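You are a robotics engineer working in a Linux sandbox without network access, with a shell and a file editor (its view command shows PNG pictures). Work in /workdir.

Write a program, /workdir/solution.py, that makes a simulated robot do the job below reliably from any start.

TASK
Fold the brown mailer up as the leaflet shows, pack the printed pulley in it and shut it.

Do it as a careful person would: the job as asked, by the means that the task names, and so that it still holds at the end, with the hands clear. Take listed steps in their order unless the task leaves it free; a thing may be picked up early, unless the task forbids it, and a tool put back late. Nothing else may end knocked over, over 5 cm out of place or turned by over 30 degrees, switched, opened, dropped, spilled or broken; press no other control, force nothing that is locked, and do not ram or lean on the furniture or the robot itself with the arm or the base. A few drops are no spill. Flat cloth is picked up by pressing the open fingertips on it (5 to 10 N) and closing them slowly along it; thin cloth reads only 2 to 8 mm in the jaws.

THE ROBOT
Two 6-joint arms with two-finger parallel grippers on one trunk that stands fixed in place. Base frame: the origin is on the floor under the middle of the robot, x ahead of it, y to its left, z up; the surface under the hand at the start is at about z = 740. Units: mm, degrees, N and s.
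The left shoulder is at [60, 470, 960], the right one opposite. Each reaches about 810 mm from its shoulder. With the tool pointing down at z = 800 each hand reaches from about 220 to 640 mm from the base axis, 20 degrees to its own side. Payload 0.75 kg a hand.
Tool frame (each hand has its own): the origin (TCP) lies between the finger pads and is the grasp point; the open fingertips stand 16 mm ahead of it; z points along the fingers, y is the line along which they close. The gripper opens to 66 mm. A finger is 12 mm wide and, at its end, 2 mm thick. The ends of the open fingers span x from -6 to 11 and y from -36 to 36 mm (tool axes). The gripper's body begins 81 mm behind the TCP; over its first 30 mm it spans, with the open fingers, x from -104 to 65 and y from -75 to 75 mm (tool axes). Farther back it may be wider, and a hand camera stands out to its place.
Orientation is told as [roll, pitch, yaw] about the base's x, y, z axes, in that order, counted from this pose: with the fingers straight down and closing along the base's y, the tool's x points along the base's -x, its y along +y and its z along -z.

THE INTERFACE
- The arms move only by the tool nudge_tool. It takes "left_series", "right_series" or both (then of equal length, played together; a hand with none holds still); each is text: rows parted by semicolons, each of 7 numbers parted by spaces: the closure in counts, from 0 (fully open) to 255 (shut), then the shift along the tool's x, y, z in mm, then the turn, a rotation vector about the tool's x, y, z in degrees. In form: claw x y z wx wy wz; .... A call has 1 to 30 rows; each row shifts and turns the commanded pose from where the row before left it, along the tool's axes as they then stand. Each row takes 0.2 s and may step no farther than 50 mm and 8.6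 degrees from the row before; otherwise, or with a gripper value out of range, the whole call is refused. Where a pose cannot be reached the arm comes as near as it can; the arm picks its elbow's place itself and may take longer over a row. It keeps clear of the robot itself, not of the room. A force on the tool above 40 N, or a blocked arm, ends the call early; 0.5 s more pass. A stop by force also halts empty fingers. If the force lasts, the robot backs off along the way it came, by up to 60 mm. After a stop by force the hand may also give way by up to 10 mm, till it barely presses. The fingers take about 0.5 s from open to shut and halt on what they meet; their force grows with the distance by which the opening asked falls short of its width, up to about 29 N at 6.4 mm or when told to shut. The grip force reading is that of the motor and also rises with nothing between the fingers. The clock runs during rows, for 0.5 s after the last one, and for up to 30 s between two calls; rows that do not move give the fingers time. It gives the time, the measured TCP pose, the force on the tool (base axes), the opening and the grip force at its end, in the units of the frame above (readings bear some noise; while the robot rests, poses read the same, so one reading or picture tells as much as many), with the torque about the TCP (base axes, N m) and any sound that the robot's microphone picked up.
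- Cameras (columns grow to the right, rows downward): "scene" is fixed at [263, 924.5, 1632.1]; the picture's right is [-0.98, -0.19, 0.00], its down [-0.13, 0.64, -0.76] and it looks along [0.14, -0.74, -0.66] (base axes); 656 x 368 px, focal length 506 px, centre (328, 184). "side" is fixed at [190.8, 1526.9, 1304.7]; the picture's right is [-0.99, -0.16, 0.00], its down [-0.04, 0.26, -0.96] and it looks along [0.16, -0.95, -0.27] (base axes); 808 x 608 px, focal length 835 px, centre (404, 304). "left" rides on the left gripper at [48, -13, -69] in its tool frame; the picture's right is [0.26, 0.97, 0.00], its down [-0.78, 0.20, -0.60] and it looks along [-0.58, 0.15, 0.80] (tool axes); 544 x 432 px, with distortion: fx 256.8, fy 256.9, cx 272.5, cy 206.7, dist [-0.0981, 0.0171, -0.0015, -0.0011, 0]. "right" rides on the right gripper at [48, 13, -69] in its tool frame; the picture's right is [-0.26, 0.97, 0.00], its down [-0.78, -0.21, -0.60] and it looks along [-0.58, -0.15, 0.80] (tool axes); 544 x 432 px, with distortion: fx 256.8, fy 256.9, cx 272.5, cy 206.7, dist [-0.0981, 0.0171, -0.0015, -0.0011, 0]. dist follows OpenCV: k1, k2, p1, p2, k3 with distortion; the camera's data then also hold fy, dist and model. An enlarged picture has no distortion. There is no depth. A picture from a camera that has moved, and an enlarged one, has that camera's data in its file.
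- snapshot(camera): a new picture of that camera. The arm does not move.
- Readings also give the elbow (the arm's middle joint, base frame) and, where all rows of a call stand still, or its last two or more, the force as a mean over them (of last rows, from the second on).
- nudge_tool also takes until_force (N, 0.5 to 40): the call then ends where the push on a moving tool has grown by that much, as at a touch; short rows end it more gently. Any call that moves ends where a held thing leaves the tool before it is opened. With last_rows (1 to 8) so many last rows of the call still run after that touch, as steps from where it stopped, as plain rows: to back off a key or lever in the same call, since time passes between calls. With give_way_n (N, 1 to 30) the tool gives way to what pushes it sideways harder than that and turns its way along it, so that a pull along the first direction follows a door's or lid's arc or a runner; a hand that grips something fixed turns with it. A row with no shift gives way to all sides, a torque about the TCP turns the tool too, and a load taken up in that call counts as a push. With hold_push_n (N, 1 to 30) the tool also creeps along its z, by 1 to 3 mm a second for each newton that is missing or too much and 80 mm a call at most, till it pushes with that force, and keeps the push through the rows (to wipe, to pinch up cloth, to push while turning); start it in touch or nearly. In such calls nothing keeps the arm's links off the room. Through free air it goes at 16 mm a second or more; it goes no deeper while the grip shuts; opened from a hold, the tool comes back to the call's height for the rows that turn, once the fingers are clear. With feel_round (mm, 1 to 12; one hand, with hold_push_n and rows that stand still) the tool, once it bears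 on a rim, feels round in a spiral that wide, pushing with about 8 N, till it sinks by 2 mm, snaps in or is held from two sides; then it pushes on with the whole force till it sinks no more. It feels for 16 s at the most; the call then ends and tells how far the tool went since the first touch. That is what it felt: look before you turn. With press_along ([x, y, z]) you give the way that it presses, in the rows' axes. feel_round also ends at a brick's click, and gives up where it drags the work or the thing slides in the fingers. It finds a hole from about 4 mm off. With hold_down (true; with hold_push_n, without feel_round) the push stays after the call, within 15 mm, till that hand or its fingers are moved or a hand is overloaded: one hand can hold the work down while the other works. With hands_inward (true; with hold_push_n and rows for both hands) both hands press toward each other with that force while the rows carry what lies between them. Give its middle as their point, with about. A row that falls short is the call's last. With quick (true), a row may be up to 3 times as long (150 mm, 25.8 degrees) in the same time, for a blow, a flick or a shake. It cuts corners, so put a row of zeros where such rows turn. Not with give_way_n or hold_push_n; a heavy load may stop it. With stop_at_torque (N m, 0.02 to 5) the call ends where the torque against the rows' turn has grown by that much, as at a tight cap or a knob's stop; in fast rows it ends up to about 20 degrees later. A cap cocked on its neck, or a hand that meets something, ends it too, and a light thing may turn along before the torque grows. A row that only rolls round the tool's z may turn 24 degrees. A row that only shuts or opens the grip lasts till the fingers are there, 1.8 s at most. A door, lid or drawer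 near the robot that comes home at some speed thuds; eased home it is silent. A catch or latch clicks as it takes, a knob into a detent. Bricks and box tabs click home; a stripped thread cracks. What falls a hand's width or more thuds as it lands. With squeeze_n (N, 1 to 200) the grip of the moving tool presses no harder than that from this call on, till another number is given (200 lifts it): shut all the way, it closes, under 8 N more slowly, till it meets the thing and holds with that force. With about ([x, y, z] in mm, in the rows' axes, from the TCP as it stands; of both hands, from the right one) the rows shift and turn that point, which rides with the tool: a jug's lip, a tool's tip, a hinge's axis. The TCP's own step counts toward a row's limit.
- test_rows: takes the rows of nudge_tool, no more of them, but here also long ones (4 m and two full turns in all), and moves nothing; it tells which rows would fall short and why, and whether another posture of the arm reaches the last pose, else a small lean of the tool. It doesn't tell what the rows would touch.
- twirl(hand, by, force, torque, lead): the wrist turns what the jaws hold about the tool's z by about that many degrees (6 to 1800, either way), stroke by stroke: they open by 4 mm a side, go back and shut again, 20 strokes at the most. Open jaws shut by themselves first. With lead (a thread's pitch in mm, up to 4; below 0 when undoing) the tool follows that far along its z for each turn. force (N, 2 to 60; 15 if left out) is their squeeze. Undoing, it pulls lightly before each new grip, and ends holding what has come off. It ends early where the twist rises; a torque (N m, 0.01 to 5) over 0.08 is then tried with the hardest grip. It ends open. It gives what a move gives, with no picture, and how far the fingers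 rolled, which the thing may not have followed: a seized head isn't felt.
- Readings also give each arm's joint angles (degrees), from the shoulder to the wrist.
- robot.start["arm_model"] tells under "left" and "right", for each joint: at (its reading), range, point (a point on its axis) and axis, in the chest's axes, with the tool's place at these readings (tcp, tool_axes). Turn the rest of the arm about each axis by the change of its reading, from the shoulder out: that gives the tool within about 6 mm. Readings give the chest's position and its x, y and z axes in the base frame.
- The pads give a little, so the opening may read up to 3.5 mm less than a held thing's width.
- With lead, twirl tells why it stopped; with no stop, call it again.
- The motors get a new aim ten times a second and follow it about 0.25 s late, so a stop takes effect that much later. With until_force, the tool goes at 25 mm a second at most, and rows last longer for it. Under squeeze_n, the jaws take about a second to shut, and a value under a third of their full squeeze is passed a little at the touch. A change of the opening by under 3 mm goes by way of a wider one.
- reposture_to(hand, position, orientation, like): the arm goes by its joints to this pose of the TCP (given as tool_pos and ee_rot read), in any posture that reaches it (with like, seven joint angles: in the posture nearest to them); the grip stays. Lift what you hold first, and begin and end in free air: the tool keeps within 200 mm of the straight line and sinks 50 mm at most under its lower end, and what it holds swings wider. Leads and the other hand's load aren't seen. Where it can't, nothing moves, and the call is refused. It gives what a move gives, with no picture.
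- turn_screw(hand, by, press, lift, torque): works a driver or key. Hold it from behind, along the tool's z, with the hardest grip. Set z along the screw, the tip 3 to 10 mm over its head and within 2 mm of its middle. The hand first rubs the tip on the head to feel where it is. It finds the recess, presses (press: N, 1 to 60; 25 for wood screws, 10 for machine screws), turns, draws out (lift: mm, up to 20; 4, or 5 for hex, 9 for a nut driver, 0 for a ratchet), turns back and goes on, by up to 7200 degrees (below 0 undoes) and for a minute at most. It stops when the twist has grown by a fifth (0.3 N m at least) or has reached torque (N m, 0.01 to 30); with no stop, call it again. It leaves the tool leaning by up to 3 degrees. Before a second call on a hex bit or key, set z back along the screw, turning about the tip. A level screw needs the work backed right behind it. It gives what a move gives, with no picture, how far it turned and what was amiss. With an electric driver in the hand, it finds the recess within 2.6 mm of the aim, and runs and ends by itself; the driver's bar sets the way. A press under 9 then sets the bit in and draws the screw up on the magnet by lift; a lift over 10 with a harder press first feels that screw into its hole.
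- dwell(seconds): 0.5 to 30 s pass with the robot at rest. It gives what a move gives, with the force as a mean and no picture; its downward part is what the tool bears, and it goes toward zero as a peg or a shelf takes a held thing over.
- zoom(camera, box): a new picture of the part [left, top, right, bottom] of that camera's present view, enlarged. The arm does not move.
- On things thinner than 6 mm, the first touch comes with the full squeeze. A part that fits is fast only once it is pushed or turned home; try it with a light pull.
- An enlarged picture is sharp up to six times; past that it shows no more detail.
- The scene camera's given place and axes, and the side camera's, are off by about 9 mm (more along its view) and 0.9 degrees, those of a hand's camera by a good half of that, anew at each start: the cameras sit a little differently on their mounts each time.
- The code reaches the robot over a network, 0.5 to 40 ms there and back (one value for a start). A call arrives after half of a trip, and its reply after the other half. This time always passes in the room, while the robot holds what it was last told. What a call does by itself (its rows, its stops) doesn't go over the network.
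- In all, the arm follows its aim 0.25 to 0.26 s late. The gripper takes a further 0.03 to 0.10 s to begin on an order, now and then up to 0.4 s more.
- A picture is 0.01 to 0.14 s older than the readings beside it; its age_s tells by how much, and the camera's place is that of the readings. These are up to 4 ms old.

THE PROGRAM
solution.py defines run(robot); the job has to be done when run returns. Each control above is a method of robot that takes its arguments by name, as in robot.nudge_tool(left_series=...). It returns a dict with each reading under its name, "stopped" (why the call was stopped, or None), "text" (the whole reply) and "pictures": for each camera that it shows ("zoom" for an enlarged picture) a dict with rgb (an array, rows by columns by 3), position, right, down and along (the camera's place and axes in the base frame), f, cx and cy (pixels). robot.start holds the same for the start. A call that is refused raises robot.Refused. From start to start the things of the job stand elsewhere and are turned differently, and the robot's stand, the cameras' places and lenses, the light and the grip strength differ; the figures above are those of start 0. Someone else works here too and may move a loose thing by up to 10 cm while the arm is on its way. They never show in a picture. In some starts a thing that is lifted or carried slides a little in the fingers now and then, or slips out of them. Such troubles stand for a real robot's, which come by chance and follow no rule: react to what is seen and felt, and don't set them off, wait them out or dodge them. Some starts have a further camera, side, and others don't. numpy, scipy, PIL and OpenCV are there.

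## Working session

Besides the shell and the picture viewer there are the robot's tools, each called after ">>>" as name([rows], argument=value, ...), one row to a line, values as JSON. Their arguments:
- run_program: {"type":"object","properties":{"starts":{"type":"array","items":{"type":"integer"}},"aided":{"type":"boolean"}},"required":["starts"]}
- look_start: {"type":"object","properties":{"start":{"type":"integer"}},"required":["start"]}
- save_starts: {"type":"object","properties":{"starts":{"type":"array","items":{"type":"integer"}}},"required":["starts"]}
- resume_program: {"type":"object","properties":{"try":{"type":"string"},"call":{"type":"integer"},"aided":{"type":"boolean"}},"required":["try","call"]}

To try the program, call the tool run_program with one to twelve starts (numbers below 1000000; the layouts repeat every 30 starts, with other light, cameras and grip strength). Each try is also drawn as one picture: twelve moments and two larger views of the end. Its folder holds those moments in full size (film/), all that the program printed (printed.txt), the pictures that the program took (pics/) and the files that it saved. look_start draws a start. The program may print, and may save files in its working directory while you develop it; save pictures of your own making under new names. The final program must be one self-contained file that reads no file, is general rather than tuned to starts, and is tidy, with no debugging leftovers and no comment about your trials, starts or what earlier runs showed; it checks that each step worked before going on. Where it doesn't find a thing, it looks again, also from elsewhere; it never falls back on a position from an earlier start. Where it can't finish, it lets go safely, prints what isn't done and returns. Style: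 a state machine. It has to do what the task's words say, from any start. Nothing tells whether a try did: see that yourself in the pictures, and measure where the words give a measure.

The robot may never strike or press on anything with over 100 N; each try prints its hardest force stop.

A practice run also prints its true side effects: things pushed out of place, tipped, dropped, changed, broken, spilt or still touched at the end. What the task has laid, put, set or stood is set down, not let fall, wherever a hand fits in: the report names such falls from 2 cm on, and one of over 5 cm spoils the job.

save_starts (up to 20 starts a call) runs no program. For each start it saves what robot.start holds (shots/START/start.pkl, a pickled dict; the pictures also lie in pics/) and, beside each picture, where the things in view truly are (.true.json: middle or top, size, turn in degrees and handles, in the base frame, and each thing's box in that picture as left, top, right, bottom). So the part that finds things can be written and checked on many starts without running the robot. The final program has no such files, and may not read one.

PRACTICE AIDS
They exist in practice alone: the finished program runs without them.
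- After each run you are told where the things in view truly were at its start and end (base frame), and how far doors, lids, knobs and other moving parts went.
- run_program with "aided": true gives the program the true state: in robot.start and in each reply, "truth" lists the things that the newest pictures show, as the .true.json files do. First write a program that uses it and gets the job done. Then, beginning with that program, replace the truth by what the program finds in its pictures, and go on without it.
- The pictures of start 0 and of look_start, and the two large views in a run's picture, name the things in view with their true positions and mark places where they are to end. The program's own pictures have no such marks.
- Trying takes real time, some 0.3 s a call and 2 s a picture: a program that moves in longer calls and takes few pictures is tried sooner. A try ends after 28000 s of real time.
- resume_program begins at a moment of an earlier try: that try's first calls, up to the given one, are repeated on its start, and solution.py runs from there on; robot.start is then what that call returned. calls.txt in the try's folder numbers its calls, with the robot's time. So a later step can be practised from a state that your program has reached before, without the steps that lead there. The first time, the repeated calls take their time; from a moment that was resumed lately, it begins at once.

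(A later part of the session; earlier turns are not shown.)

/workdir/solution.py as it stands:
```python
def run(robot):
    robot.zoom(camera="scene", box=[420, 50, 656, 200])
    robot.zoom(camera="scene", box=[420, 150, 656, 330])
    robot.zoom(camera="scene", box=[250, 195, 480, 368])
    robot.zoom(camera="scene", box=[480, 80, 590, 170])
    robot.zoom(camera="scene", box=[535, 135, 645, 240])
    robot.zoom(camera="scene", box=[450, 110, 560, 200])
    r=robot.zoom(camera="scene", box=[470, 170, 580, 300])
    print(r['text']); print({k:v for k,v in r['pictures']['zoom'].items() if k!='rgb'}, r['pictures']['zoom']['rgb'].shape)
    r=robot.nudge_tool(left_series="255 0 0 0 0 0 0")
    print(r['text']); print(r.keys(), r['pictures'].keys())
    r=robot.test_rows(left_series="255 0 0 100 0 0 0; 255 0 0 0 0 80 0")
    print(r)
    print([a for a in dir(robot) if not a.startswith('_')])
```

View /workdir/runs/002_start1/film.png

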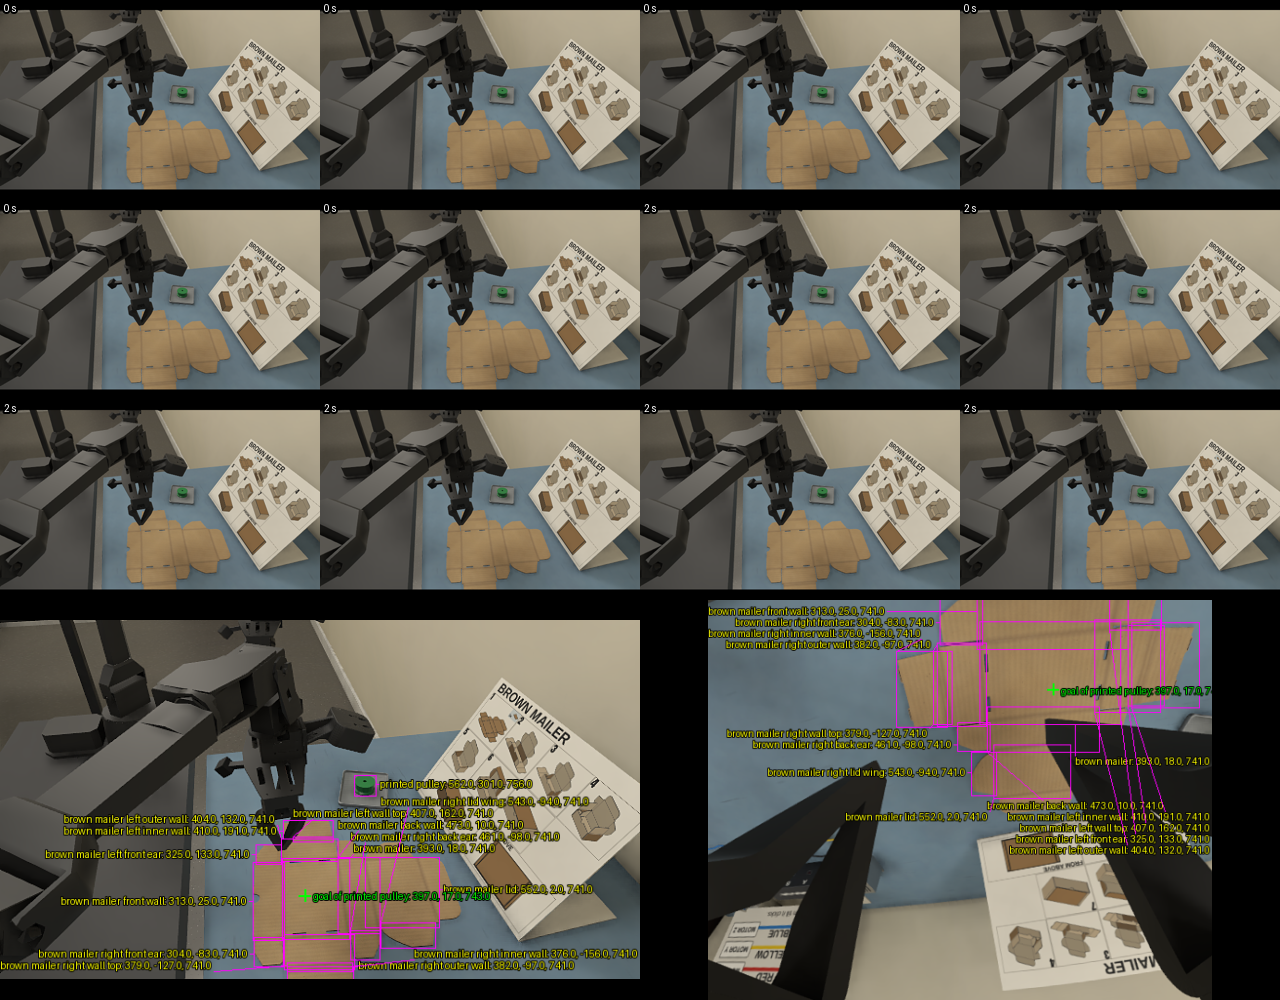

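```bash
cd /workdir; cat > rect.py <<'E'
import cv2,json,numpy as np
d='runs/002_start1/pics/'
base=json.load(open(d+'000_scene.json'))
# leaflet corners in scene px: TL, TR, BR, BL
src=np.float32([[515,60],[690,197],[533,329],[428,173]])
W,H=1600,1130
Hm=cv2.getPerspectiveTransform(np.float32([[0,0],[W,0],[W,H],[0,H]]),src)
out=np.zeros((H,W,3),np.uint8)
K0=np.array([[base['f'],0,base['cx']],[0,base['f'],base['cy']],[0,0,1]])
for i in [1,2,4,5,6,7]:
    c=json.load(open(d+f'00{i}_zoom.json')); im=cv2.imread(d+f'00{i}_zoom.png')
    K=np.array([[c['f'],0,c['cx']],[0,c['f'],c['cy']],[0,0,1]])
    M=K@np.linalg.inv(K0)@Hm
    w=cv2.warpPerspective(im,M,(W,H),flags=cv2.WARP_INVERSE_MAP|cv2.INTER_CUBIC)
    m=cv2.warpPerspective(np.ones(im.shape[:2],np.uint8),M,(W,H),flags=cv2.WARP_INVERSE_MAP|cv2.INTER_NEAREST)
    m=cv2.erode(m,np.ones((9,9)))
    out[m>0]=w[m>0]
cv2.imwrite('pics/leaflet.png',out)
E
python3 rect.py
```

```text
(no output)
```

View /workdir/pics/leaflet.png

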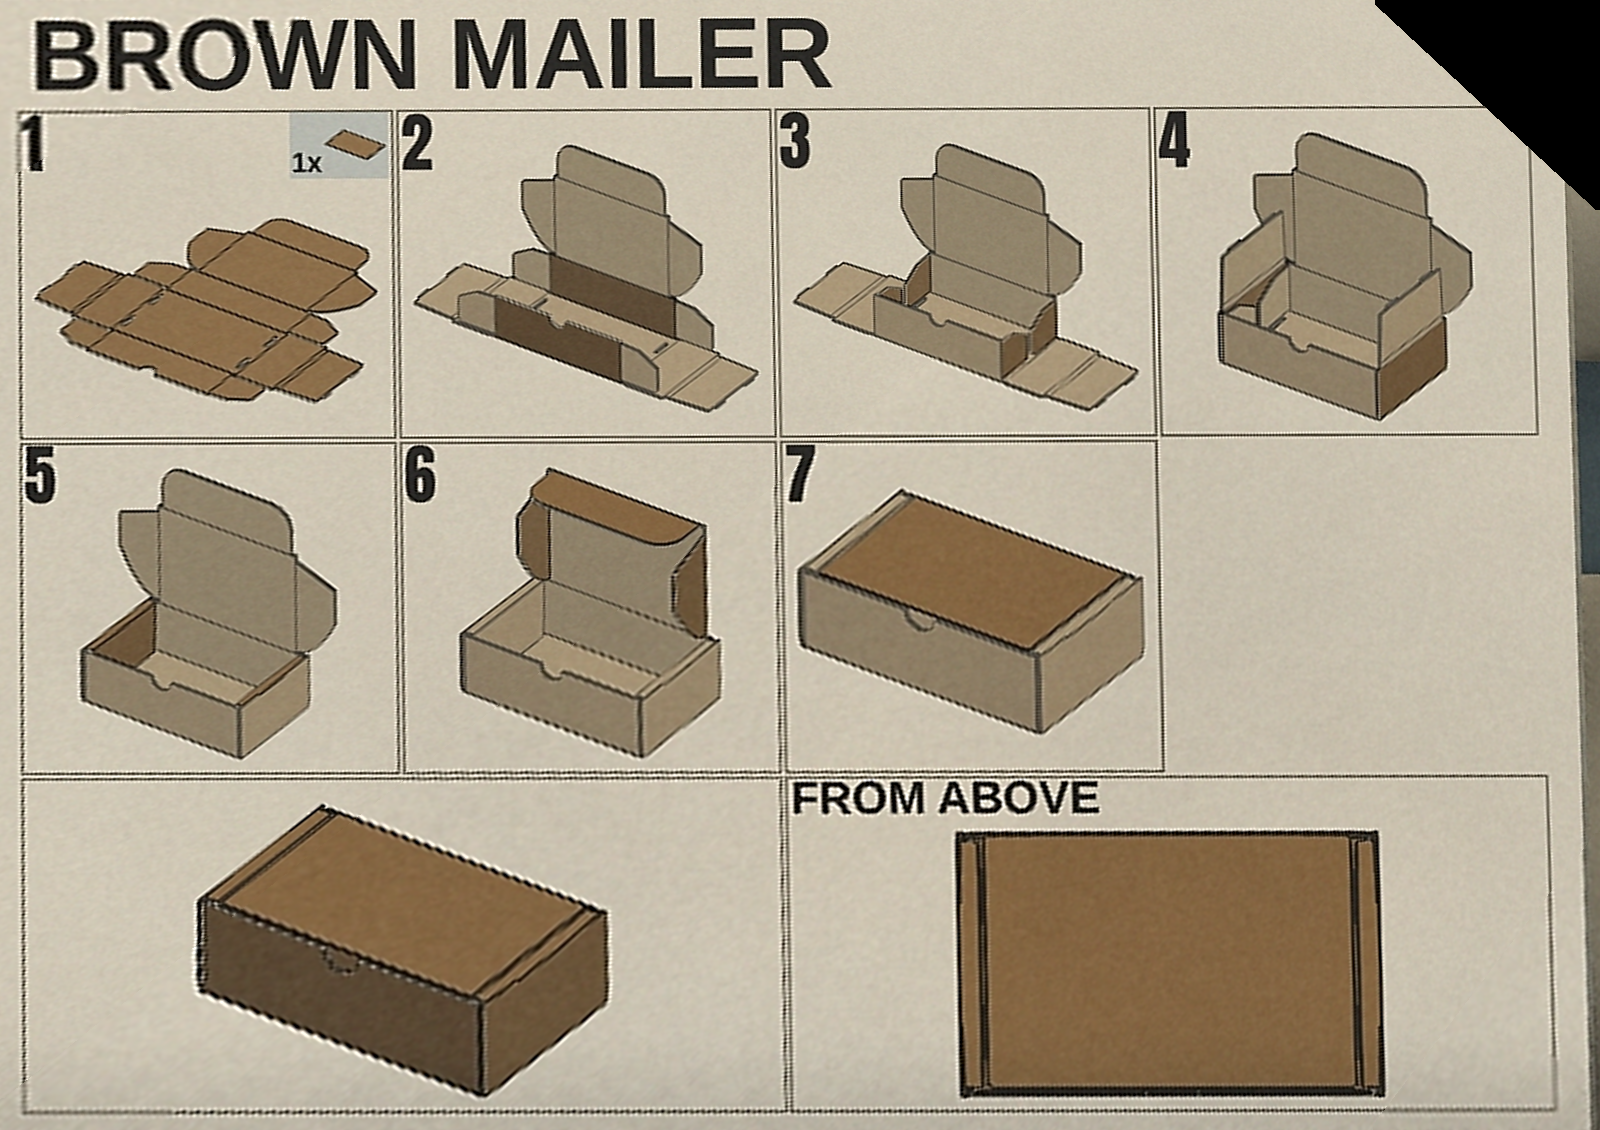

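View /workdir/runs/002_start1/pics/003_zoom.png

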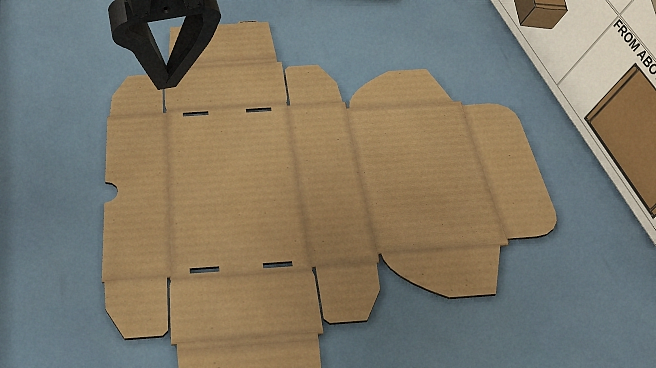

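```bash
cd /workdir; cat > geo.py <<'E'
import json,glob,numpy as np
from collections import defaultdict
S=[]
for s in range(20):
    T={}
    for f in glob.glob(f'shots/{s}/pics/*.true.json'):
        for t in json.load(open(f))['things']: T[t['name']]=t
    P={}
    for k,t in T.items():
        if not k.startswith('brown mailer'): continue
        for a in ('centre','pivot','top'):
            if a in t: P[k[13:]+':'+a]=np.array(t[a][:2])
        if 'handles' in t: P[k[13:]+':h']=np.array(t['handles'][0][:2])
    S.append([P,np.array(T['brown mailer']['centre'][:2]),np.radians(T['brown mailer']['yaw']+90)])
def R(a): return np.array([[np.cos(a),-np.sin(a)],[np.sin(a),np.cos(a)]])
for it in range(10):
    A=defaultdict(list)
    for P,c,a in S:
        for k,p in P.items(): A[k].append(R(a).T@(p-c))
    M={k:np.mean(v,0) for k,v in A.items()}
    for e in S:
        X=np.array([M[k] for k in e[0]]);Y=np.array(list(e[0].values()))
        H=(X-X.mean(0)).T@(Y-Y.mean(0)); a=np.arctan2(H[0,1]-H[1,0],H[0,0]+H[1,1]); e[2]=a; e[1]=Y.mean(0)-R(a)@X.mean(0)
for k in sorted(M): print(k,M[k].round(1),len(A[k]))
E
python3 geo.py | grep -v right
python3 - <<'E'
from PIL import Image
W=Image.new('RGB',(656*3,368*3))
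for i in range(8):
    W.paste(Image.open(f'/workdir/shots/{i+12}/pics/000_scene.png'),(656*(i%3),368*(i//3)))
W.resize((1476,828)).save('/workdir/pics/m_scene.png')
E
```

```text
:centre [0. 0.] 20
back wall:centre [80.9  0.1] 20
back wall:pivot [54.2 -0. ] 20
front wall:centre [-80.   -0.1] 20
front wall:pivot [-54.   -0.1] 20
inside:top [4. 0.] 20
left back ear:centre [ 79.4 108.4] 16
left back ear:h [ 75.4 126.8] 16
left back ear:pivot [81.2 85.1] 16
left front ear:centre [-78.9 108.4] 12
left front ear:h [-75.2 126.7] 12
left front ear:pivot [-81.1  84.9] 12
left inner wall:centre [1.000e-01 1.742e+02] 14
left inner wall:h [ -0.  192.4] 14
left inner wall:pivot [1.00e-01 1.48e+02] 14
left lid wing:centre [160.8  96.4] 4
left lid wing:h [172.2 113.1] 4
left lid wing:pivot [157.8  77.3] 4
left outer wall:centre [  0.2 114.9] 16
left outer wall:pivot [ 0.2 88.4] 16
left wall top:centre [  0.2 144.9] 18
left wall top:pivot [  0.  141.3] 18
lid:centre [159.6   0.2] 12
lid:pivot [1.071e+02 1.000e-01] 12
tuck flap:centre [235.    0.3] 2
tuck flap:h [2.495e+02 1.000e-01] 2
tuck flap:pivot [211.6   0. ] 2
```

View /workdir/pics/m_scene.png

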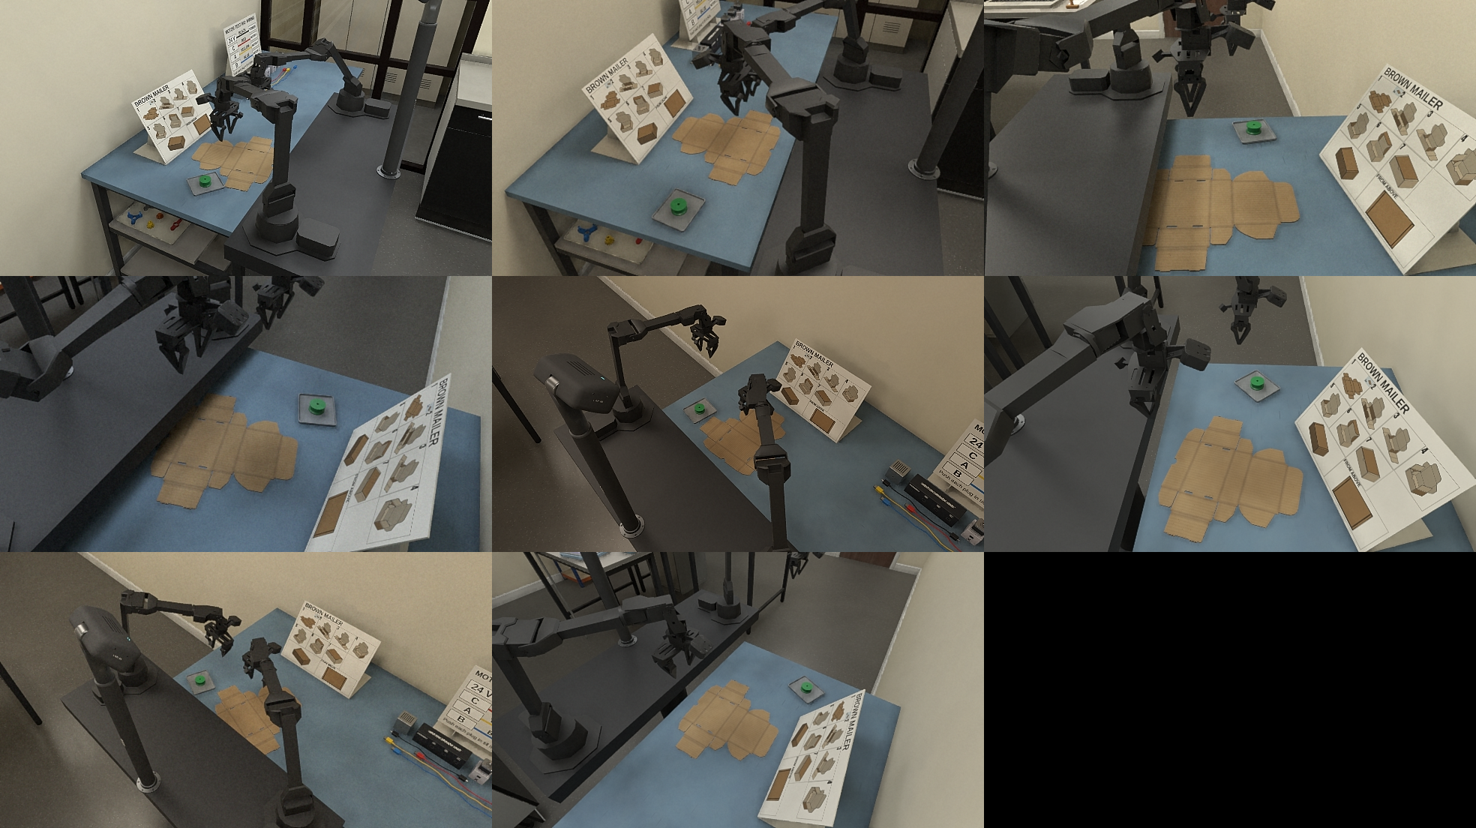

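```bash
mkdir -p /workdir/dev; cd /workdir/dev; cat > lib0.py <<'E'
import numpy as np, cv2, pickle, time
from scipy.spatial.transform import Rotation as Rot
DOWN=np.diag([-1.,1.,-1.])
def rv(v): return Rot.from_rotvec(np.radians(np.asarray(v,float))).as_matrix()
def logr(R): return np.degrees(Rot.from_matrix(R).as_rotvec())
def from_rpy(a): return Rot.from_euler('xyz',a,degrees=True).as_matrix()@DOWN
def unit(v): v=np.asarray(v,float); return v/np.linalg.norm(v)
def frame(z,x=None,y=None):
    z=unit(z)
    if x is not None:
        x=np.asarray(x,float); x=unit(x-z*(x@z)); y=np.cross(z,x)
    else:
        y=np.asarray(y,float); y=unit(y-z*(y@z)); x=np.cross(y,z)
    return np.c_[x,y,z]
JI=[0,1,3,4,5,6]
def axrot(a,t):
    K=np.array([[0,-a[2],a[1]],[a[2],0,-a[0]],[-a[1],a[0],0]]); return np.eye(3)+np.sin(t)*K+(1-np.cos(t))*K@K
class Kin:
    def __init__(s,m):
        s.q0=np.array(m['at'])[JI]; s.pt=np.array(m['point'])[JI]+[0,0,960]; s.ax=np.array([unit(a) for a in np.array(m['axis'])[JI]])
        s.rng=np.array(m['range'])[JI]; s.tcp=np.array(m['tcp'])+[0,0,960]; s.R=Rot.from_matrix(np.array(m['tool_axes']).T).as_matrix()
    def fk(s,q,full=False):
        R=np.eye(3); t=np.zeros(3); P=[];A=[]
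        for i in range(6):
            P.append(R@s.pt[i]+t); A.append(R@s.ax[i])
            r=axrot(s.ax[i],np.radians(q[i]-s.q0[i])); t=t+R@(s.pt[i]-r@s.pt[i]); R=R@r
        p=R@s.tcp+t
        if full: return p,R@s.R,np.array(P),np.array(A)
        return p,R@s.R
    def ik(s,p,R,q):
        q=np.array(q,float)
        for it in range(60):
            p1,R1,P,A=s.fk(q,True)
            e=np.r_[p-p1,200*np.radians(logr(R@R1.T))]
            if np.linalg.norm(e)<0.01: break
            J=np.r_[np.cross(A,p1-P).T,200*A.T]
            dq=np.degrees(np.linalg.solve(J.T@J+25*np.eye(6),J.T@e)); m=np.abs(dq).max()
            q=np.clip(q+dq*min(1,15/m),s.rng[:,0],s.rng[:,1])
        return q,np.linalg.norm(e)
class Bot:
    def __init__(s,robot):
        s.r=robot; s.last=robot.start; s.log=[]; s.cmd={}; s.claw={}
        for h in('left','right'):
            s.cmd[h]=s.pose(h); s.claw[h]=int(np.clip(255*(1-s.last[h+'_opening']/66),0,255))
        s.rec('start',robot.start)
    def pose(s,h): return np.array(s.last[h+'_tool_pos']),from_rpy(s.last[h+'_ee_rot'])
    def rec(s,tag,r):
        s.log.append(dict(tag=tag,r=dict(r),cmd=dict(s.cmd),last={k:v for k,v in s.last.items() if k not in('pictures','truth')},wall=time.time()))
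    def save(s): pickle.dump(s.log,open('log.pkl','wb'))
    def play(s,paths,tag='',**kw):
        """paths: hand -> list of (p,R,claw)"""
        n=len(next(iter(paths.values())))
        for i in range(0,n,30):
            a={}
            for h,pa in paths.items():
                rows=[];p0,R0=s.cmd[h]
                for p,R,c in pa[i:i+30]:
                    rows.append('%d '%c+' '.join('%.3f'%x for x in np.r_[R0.T@(p-p0),logr(R0.T@R)])); p0,R0=p,R; s.claw[h]=c
                s.cmd[h]=(p0,R0); a[h+'_series']='; '.join(rows)
            s.last=s.r.nudge_tool(**a,**kw); s.rec(tag,s.last)
            if s.last['stopped']: print('STOPPED',tag,s.last['stopped']); break
        return s.last
    def go(s,tag='',step=25,rstep=7,hold=1,kw={},**T):
        n=1
        for h,t in T.items():
            n=max(n,int(np.ceil(max(np.linalg.norm(t[0]-s.cmd[h][0])/step,np.linalg.norm(logr(s.cmd[h][1].T@t[1]))/rstep))))
        P={}
        for h,t in T.items():
            p0,R0=s.cmd[h]; w=logr(R0.T@t[1]); c=t[2] if len(t)>2 else s.claw[h]
            P[h]=[(p0+(np.array(t[0])-p0)*f,R0@rv(w*f),c) for f in list(np.arange(1,n+1)/n)+[1]*hold]
        return s.play(P,tag,**kw)
    def snap(s,cam,tag=''):
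        r=s.r.snapshot(camera=cam); s.rec('snap '+cam+' '+tag,r); return r
    def zoom(s,cam,box,tag=''):
        r=s.r.zoom(camera=cam,box=[int(b) for b in box]); s.rec('zoom '+cam+' '+tag,r); return r
    def zoom_at(s,cam,p,size,tag='',c=None):
        c=c or s.r.start['pictures'][cam]; d=np.array(p)-c['position']; z=d@c['along']
        x=c['cx']+c['f']*(d@c['right'])/z; y=c['cy']+c['f']*(d@c['down'])/z; H,W=c['rgb'].shape[:2]
        h=c['f']*size/z/2; w=h*W/H; x=np.clip(x,w,W-w); y=np.clip(y,h,H-h)
        return s.zoom(cam,[x-w,y-h,x+w,y+h],tag)
E
cat > e1.py <<'E'
def run(robot):
    b=Bot(robot); rng=np.random.default_rng(0)
    K={h:Kin(robot.start['arm_model'][h]) for h in('left','right')}
    try:
        park={h:(np.array([330,sg*330.,980]),DOWN,255) for h,sg in(('left',1),('right',-1))}
        b.go(**park)
        b.zoom_at('scene',[470,10,740],420); b.snap('scene')
        for h,sg in(('left',1),('right',-1)):
            n=0
            while n<14:
                p=np.array([380,sg*60,850])+rng.uniform(-1,1,3)*[70,90,50]
                R=rv([-sg*rng.uniform(0,40),0,0])@rv([0,rng.uniform(-20,25),0])@rv([0,0,-sg*rng.uniform(0,110)])@DOWN
                q,e=K[h].ik(p,R,K[h].q0)
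                if e>0.1 or np.linalg.norm(p-200*R[:,2]-K[h].pt[1])>590: continue
                n+=1
                r=b.go(**{h:(p,R,255 if n%4 else 0)},hold=2)
                print(h,(b.pose(h)[0]-p).round(1),logr(b.pose(h)[1]@R.T).round(1),(np.array(r[h+'_joint angles'])[JI]-q).round(1),r[h+'_wrist_force'],r['clock'],round(time.time()%1000,1))
                b.snap(h)
            b.go(**{h:park[h]})
        for yaw in (0,45,90):
            for c in (255,0):
                b.go(left=(np.array([400,200.,1000]),rv([0,0,-yaw])@DOWN,c),hold=4)
                b.zoom_at('side',[400,200,1070],260)
    finally: b.save()
E
cat > mk.sh <<'E'
cd /workdir/dev; cat "$@" > ../solution.py
E
sh mk.sh lib0.py e1.py
```

```text
(no output)
```

>>> run_program(starts=[1], aided=true)

```text
start 1: the program ran to its end; ended at 96 s after 73 calls; force stops 0; side effects: none; picture: runs/003_start1/film.png
truly, at the start (base frame, mm): brown mailer middle [393.0, 18.0, 741.0], turned -96.0 degrees; printed pulley middle [562.0, 301.0, 756.0], turned 72.0 degrees; brown mailer inside top [397.0, 17.0, 743.0], turned -96.0 degrees; brown mailer right front ear middle [304.0, -83.0, 741.0], turned to -0.0 degrees (shut 90.0, open 0.0); brown mailer right outer wall middle [382.0, -97.0, 741.0], turned to -0.0 degrees (shut 90.0, open 0.0); brown mailer right wall top middle [379.0, -127.0, 741.0], turned to 0.0 degrees (shut 90.0, open 0.0); brown mailer right inner wall middle [376.0, -156.0, 741.0], turned to 0.0 degrees (shut 90.0, open 0.0); brown mailer front wall middle [313.0, 25.0, 741.0], turned to 0.0 degrees (shut 90.0, open 0.0); brown mailer right back ear middle [461.0, -98.0, 741.0], turned to 0.0 degrees (shut 90.0, open 0.0); brown mailer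 back wall middle [473.0, 10.0, 741.0], turned to -0.0 degrees (shut 90.0, open 0.0); brown mailer left inner wall middle [410.0, 191.0, 741.0], turned to 0.0 degrees (shut 90.0, open 0.0); brown mailer left wall top middle [407.0, 162.0, 741.0], turned to 0.0 degrees (shut 90.0, open 0.0); brown mailer left front ear middle [325.0, 133.0, 741.0], turned to -0.0 degrees (shut 90.0, open 0.0); brown mailer left outer wall middle [404.0, 132.0, 741.0], turned to -0.0 degrees (shut 90.0, open 0.0); brown mailer right lid wing middle [543.0, -94.0, 741.0], turned to 0.0 degrees (shut 90.0, open 0.0); brown mailer lid middle [552.0, 2.0, 741.0], turned to -0.0 degrees (shut 90.0, open 0.0)
truly, at the end (base frame, mm): brown mailer middle [393.0, 18.0, 741.0], turned -96.0 degrees; printed pulley middle [562.0, 301.0, 756.0], turned 72.0 degrees; brown mailer inside top [397.0, 17.0, 743.0], turned -96.0 degrees; brown mailer left inner wall middle [410.0, 191.0, 741.0], turned to 0.0 degrees (shut 90.0, open 0.0); brown mailer left wall top middle [407.0, 162.0, 741.0], turned to 0.0 degrees (shut 90.0, open 0.0); brown mailer left outer wall middle [404.0, 132.0, 741.0], turned to -0.0 degrees (shut 90.0, open 0.0); brown mailer left front ear middle [325.0, 133.0, 741.0], turned to -0.0 degrees (shut 90.0, open 0.0); brown mailer left back ear middle [482.0, 118.0, 741.0], turned to 0.0 degrees (shut 90.0, open 0.0); brown mailer right inner wall middle [376.0, -156.0, 741.0], turned to 0.0 degrees (shut 90.0, open 0.0); brown mailer right wall top middle [379.0, -127.0, 741.0], turned to 0.0 degrees (shut 90.0, open 0.0); order tray middle [562.0, 301.0, 745.0], turned 72.0 degrees; brown mailer left lid wing middle [562.0, 98.0, 741.0], turned to 0.0 degrees (shut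 90.0, open 0.0); brown mailer front wall middle [313.0, 25.0, 741.0], turned to 0.0 degrees (shut 90.0, open 0.0); brown mailer back wall middle [473.0, 10.0, 741.0], turned to -0.0 degrees (shut 90.0, open 0.0); brown mailer right outer wall middle [382.0, -97.0, 741.0], turned to -0.0 degrees (shut 90.0, open 0.0); brown mailer right front ear middle [304.0, -83.0, 741.0], turned to -0.0 degrees (shut 90.0, open 0.0)
truly, parts that move: brown mailer right front ear turns from 90 (shut) to 0 (open) degrees: -0 at the start, -0 to -0 on the way, -0 at the end; brown mailer right outer wall turns from 90 (shut) to 0 (open) degrees: -0 at the start, -0 to -0 on the way, -0 at the end; brown mailer right wall top turns from 90 (shut) to 0 (open) degrees: 0 at the start, 0 to 0 on the way, 0 at the end; brown mailer right inner wall turns from 90 (shut) to 0 (open) degrees: 0 at the start, 0 to 0 on the way, 0 at the end; brown mailer front wall turns from 90 (shut) to 0 (open) degrees: 0 at the start, 0 to 0 on the way, 0 at the end; brown mailer right back ear turns from 90 (shut) to 0 (open) degrees: 0 at the start, 0 to 0 on the way, 0 at the end; brown mailer back wall turns from 90 (shut) to 0 (open) degrees: -0 at the start, -0 to -0 on the way, -0 at the end; brown mailer left inner wall turns from 90 (shut) to 0 (open) degrees: 0 at the start, 0 to 0 on the way, 0 at the end
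1.3] 11.0 586.1
left [ 0.2  4.  -0.6] [ 0.6  0.3 -0. ] [-0.3 -0.1  0.2 -0.6  0.5  0.4] [-4.3, 4.9, 1.3] 13.2 588.5
left [-0.4 -2.2 -6. ] [ 0.6  0.4 -0.5] [ 0.3  1.2 -0.7 -0.2  0.2 -0.1] [3.7, -2.9, -1.4] 15.1 590.6
left [4.8 0.3 5. ] [ 0.1 -0.3  0.4] [-0.3 -0.2 -0.8 -1.9  0.5  2. ] [0.9, -1.6, 1.8] 17.3 593.1
left [-2.3  0.6 -6.2] [ 1.   0.4 -0.4] [ 0.3  0.7  0.  -0.4  0.2  0.2] [-0.5, -0.1, -1.3] 20.4 595.6
left [ 3.3 -0.2  5.3] [-0.  -0.5 -0.1] [-0.3 -0.4 -0.5 -0.8  0.5  0.4] [0.5, 0.7, 1.5] 22.6 597.8
left [-0.1  3.2 -0.9] [0.9 0.5 0.5] [-0.1  0.  -0.1 -0.9  0.9  1.1] [-4.0, 5.4, 1.0] 25.5 600.3
left [ 0.4 -1.7 -5.4] [0.7 0.3 0.2] [ 0.2  1.1 -0.9 -0.4  0.3  0.6] [3.7, -4.3, -2.1] 27.6 602.3
left [ 0.3 -0.7 -5.8] [0.8 0.5 0. ] [ 0.1  1.1 -0.7 -0.5  0.3  0.5] [4.4, -4.3, -1.3] 29.2 604.1
left [-0.8  3.8 -1.8] [ 0.7  0.1 -0. ] [-0.1 -0.2  0.5 -0.4  0.3 -0. ] [-5.6, 5.5, 0.1] 31.1 606.0
left [ 2.3  0.2 -4.6] [0.5 0.5 0.1] [-0.3  0.9 -0.7 -1.2  0.4  1.3] [3.9, -3.2, -1.8] 32.9 608.0
left [-2.  -1.3  1.1] [ 0.2  0.2 -0.1] [ 0.3 -0.2  0.2 -0.   0.1  0.3] [-5.3, 2.5, 2.2] 35.2 609.9
right [ 0.5 -3.2  1.2] [-0.2  0.3 -0.4] [-0.2 -0.5  0.4 -0.1  0.2  0.4] [-3.3, -5.2, 1.3] 43.3 615.8
right [-3.5  1.5  1.6] [ 0.   0.3 -0.1] [ 0.2 -0.2  0.1  0.1  0.2  0.4] [-5.2, -6.7, 0.4] 46.6 619.4
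right [ 3.  -1.  -8.2] [-0.7  0.2 -0.2] [-0.2  1.3 -0.7 -0.4  0.2  0. ] [5.7, 7.1, -2.7] 50.6 623.8
right [-1.6  1.2 -5.9] [-0.5  0.4  0.1] [ 0.3  0.8 -0.2 -0.2  0.1  0.3] [3.3, 4.8, 0.1] 52.7 625.7
right [-2.4  2.   1.5] [ 0.3  0.5 -0.2] [ 0.2 -0.2  0.1  0.5  0.3  0.2] [-2.7, -2.3, 1.6] 54.9 627.6
right [ 0.2 -0.1  0.9] [-0.3  0.  -0.5] [ 0.1 -0.  -0.2 -0.2  0.2  0.8] [-6.5, -5.2, 0.5] 56.4 629.3
right [-2.4  2.5 -9.3] [-0.3  0.7  0.6] [ 0.3  1.4 -0.7  0.2  0.1 -0.2] [6.5, 5.6, -1.0] 58.9 631.6
right [ 1.2 -0.3 -4.5] [-0.3  0.4 -0.2] [-0.2  0.8 -0.6  0.1  0.3  0. ] [3.4, 3.7, -1.1] 62.3 634.3
right [ 1.9  0.3 -2.7] [-0.2  0.1  0.3] [-0.2  0.7 -0.5  0.3  0.3 -0.8] [3.1, 2.9, -3.3] 64.2 636.2
right [-2.9  1.2  1.2] [0.1 0.4 0.5] [ 0.1 -0.2  0.2  0.5  0.3 -0.5] [-4.9, -5.3, -0.4] 66.6 638.6
right [ 0.2 -3.1  1. ] [-0.4  0.3 -0.4] [-0.1 -0.4  0.4 -0.1  0.4  0.3] [-5.0, -6.2, -1.5] 68.9 640.8
right [-1.8  2.2 -7. ] [-0.5  0.6  0.6] [ 0.2  1.  -0.7 -0.4  0.5  0.2] [5.9, 4.5, -1.3] 72.2 643.8
right [ 1.8 -1.8  1.3] [ 0.1  0.6 -0.4] [-0.4 -0.   0.   0.4  0.2  0.3] [-7.1, -5.6, 1.1] 75.2 646.6
right [-3.6  2.6 -6.9] [-0.1  0.8  0.9] [ 0.4  1.1 -0.5  0.3  0.5 -0.5] [1.0, 1.5, -2.0] 78.1 650.1
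```

```bash
cd /workdir; d=$(ls -d runs/* | tail -1); ls $d; cat $d/printed.txt
```

```text
calls.txt
film
film.png
log.pkl
pics
printed.txt
solution.py
left [-0.5  3.   0.1] [0.3 0.3 0.2] [-0.3 -0.3  0.4 -0.3  0.2  0.3] [-4.2, 2.9, 1.8] 5.9 580.7
left [ 1.8  2.7 -0.5] [0.7 0.1 0.6] [-0.2  0.1 -0.2 -0.4  0.6  0.6] [-5.1, 5.4, 0.4] 9.1 584.0
left [ 0.3  0.4 -9.5] [1.  0.4 0.1] [ 0.1  1.1 -0.4 -0.7 -0.   0.5] [3.8, -3.3, -1.3] 11.0 586.1
left [ 0.2  4.  -0.6] [ 0.6  0.3 -0. ] [-0.3 -0.1  0.2 -0.6  0.5  0.4] [-4.3, 4.9, 1.3] 13.2 588.5
left [-0.4 -2.2 -6. ] [ 0.6  0.4 -0.5] [ 0.3  1.2 -0.7 -0.2  0.2 -0.1] [3.7, -2.9, -1.4] 15.1 590.6
left [4.8 0.3 5. ] [ 0.1 -0.3  0.4] [-0.3 -0.2 -0.8 -1.9  0.5  2. ] [0.9, -1.6, 1.8] 17.3 593.1
left [-2.3  0.6 -6.2] [ 1.   0.4 -0.4] [ 0.3  0.7  0.  -0.4  0.2  0.2] [-0.5, -0.1, -1.3] 20.4 595.6
left [ 3.3 -0.2  5.3] [-0.  -0.5 -0.1] [-0.3 -0.4 -0.5 -0.8  0.5  0.4] [0.5, 0.7, 1.5] 22.6 597.8
left [-0.1  3.2 -0.9] [0.9 0.5 0.5] [-0.1  0.  -0.1 -0.9  0.9  1.1] [-4.0, 5.4, 1.0] 25.5 600.3
left [ 0.4 -1.7 -5.4] [0.7 0.3 0.2] [ 0.2  1.1 -0.9 -0.4  0.3  0.6] [3.7, -4.3, -2.1] 27.6 602.3
left [ 0.3 -0.7 -5.8] [0.8 0.5 0. ] [ 0.1  1.1 -0.7 -0.5  0.3  0.5] [4.4, -4.3, -1.3] 29.2 604.1
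left [-0.8  3.8 -1.8] [ 0.7  0.1 -0. ] [-0.1 -0.2  0.5 -0.4  0.3 -0. ] [-5.6, 5.5, 0.1] 31.1 606.0
left [ 2.3  0.2 -4.6] [0.5 0.5 0.1] [-0.3  0.9 -0.7 -1.2  0.4  1.3] [3.9, -3.2, -1.8] 32.9 608.0
left [-2.  -1.3  1.1] [ 0.2  0.2 -0.1] [ 0.3 -0.2  0.2 -0.   0.1  0.3] [-5.3, 2.5, 2.2] 35.2 609.9
right [ 0.5 -3.2  1.2] [-0.2  0.3 -0.4] [-0.2 -0.5  0.4 -0.1  0.2  0.4] [-3.3, -5.2, 1.3] 43.3 615.8
right [-3.5  1.5  1.6] [ 0.   0.3 -0.1] [ 0.2 -0.2  0.1  0.1  0.2  0.4] [-5.2, -6.7, 0.4] 46.6 619.4
right [ 3.  -1.  -8.2] [-0.7  0.2 -0.2] [-0.2  1.3 -0.7 -0.4  0.2  0. ] [5.7, 7.1, -2.7] 50.6 623.8
right [-1.6  1.2 -5.9] [-0.5  0.4  0.1] [ 0.3  0.8 -0.2 -0.2  0.1  0.3] [3.3, 4.8, 0.1] 52.7 625.7
right [-2.4  2.   1.5] [ 0.3  0.5 -0.2] [ 0.2 -0.2  0.1  0.5  0.3  0.2] [-2.7, -2.3, 1.6] 54.9 627.6
right [ 0.2 -0.1  0.9] [-0.3  0.  -0.5] [ 0.1 -0.  -0.2 -0.2  0.2  0.8] [-6.5, -5.2, 0.5] 56.4 629.3
right [-2.4  2.5 -9.3] [-0.3  0.7  0.6] [ 0.3  1.4 -0.7  0.2  0.1 -0.2] [6.5, 5.6, -1.0] 58.9 631.6
right [ 1.2 -0.3 -4.5] [-0.3  0.4 -0.2] [-0.2  0.8 -0.6  0.1  0.3  0. ] [3.4, 3.7, -1.1] 62.3 634.3
right [ 1.9  0.3 -2.7] [-0.2  0.1  0.3] [-0.2  0.7 -0.5  0.3  0.3 -0.8] [3.1, 2.9, -3.3] 64.2 636.2
right [-2.9  1.2  1.2] [0.1 0.4 0.5] [ 0.1 -0.2  0.2  0.5  0.3 -0.5] [-4.9, -5.3, -0.4] 66.6 638.6
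right [ 0.2 -3.1  1. ] [-0.4  0.3 -0.4] [-0.1 -0.4  0.4 -0.1  0.4  0.3] [-5.0, -6.2, -1.5] 68.9 640.8
right [-1.8  2.2 -7. ] [-0.5  0.6  0.6] [ 0.2  1.  -0.7 -0.4  0.5  0.2] [5.9, 4.5, -1.3] 72.2 643.8
right [ 1.8 -1.8  1.3] [ 0.1  0.6 -0.4] [-0.4 -0.   0.   0.4  0.2  0.3] [-7.1, -5.6, 1.1] 75.2 646.6
right [-3.6  2.6 -6.9] [-0.1  0.8  0.9] [ 0.4  1.1 -0.5  0.3  0.5 -0.5] [1.0, 1.5, -2.0] 78.1 650.1
```

```bash
cd /workdir; cat > mont.py <<'E'
import sys,glob
from PIL import Image,ImageDraw
def mont(files,out,cols=4,w=480,crop=None):
    ims=[Image.open(f).convert('RGB') for f in files]
    if crop: ims=[i.crop(crop) for i in ims]
    h=max(int(i.height*w/i.width) for i in ims)
    W=Image.new('RGB',(w*cols,h*((len(ims)+cols-1)//cols)))
    for k,(i,f) in enumerate(zip(ims,files)):
        i=i.resize((w,int(i.height*w/i.width)),Image.LANCZOS); ImageDraw.Draw(i).text((3,3),f.split('/')[-1],fill=(255,255,0)); W.paste(i,(w*(k%cols),h*(k//cols)))
    W.save(out)
if __name__=='__main__':
    mont(sys.argv[3:],'/workdir/pics/m.png',int(sys.argv[1]),int(sys.argv[2]))
E
d=runs/003_start1; python3 - <<'E'
import glob,sys
sys.path.insert(0,'/workdir')
from mont import mont
import cv2,numpy as np
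f=sorted(glob.glob('/workdir/runs/003_start1/pics/*zoom.png'))[1:]
mont(f,'/workdir/pics/g.png',3,620,(94,0,714,608))
im=cv2.imread('/workdir/pics/g.png'); cv2.imwrite('/workdir/pics/g.png',(255*(im/255.)**0.55).astype(np.uint8))
f=sorted(glob.glob('/workdir/runs/003_start1/pics/*left.png'))[1:5]+sorted(glob.glob('/workdir/runs/003_start1/pics/*right.png'))[3:5]
mont(f,'/workdir/pics/m.png',3,544)
E
```

```text
(no output)
```

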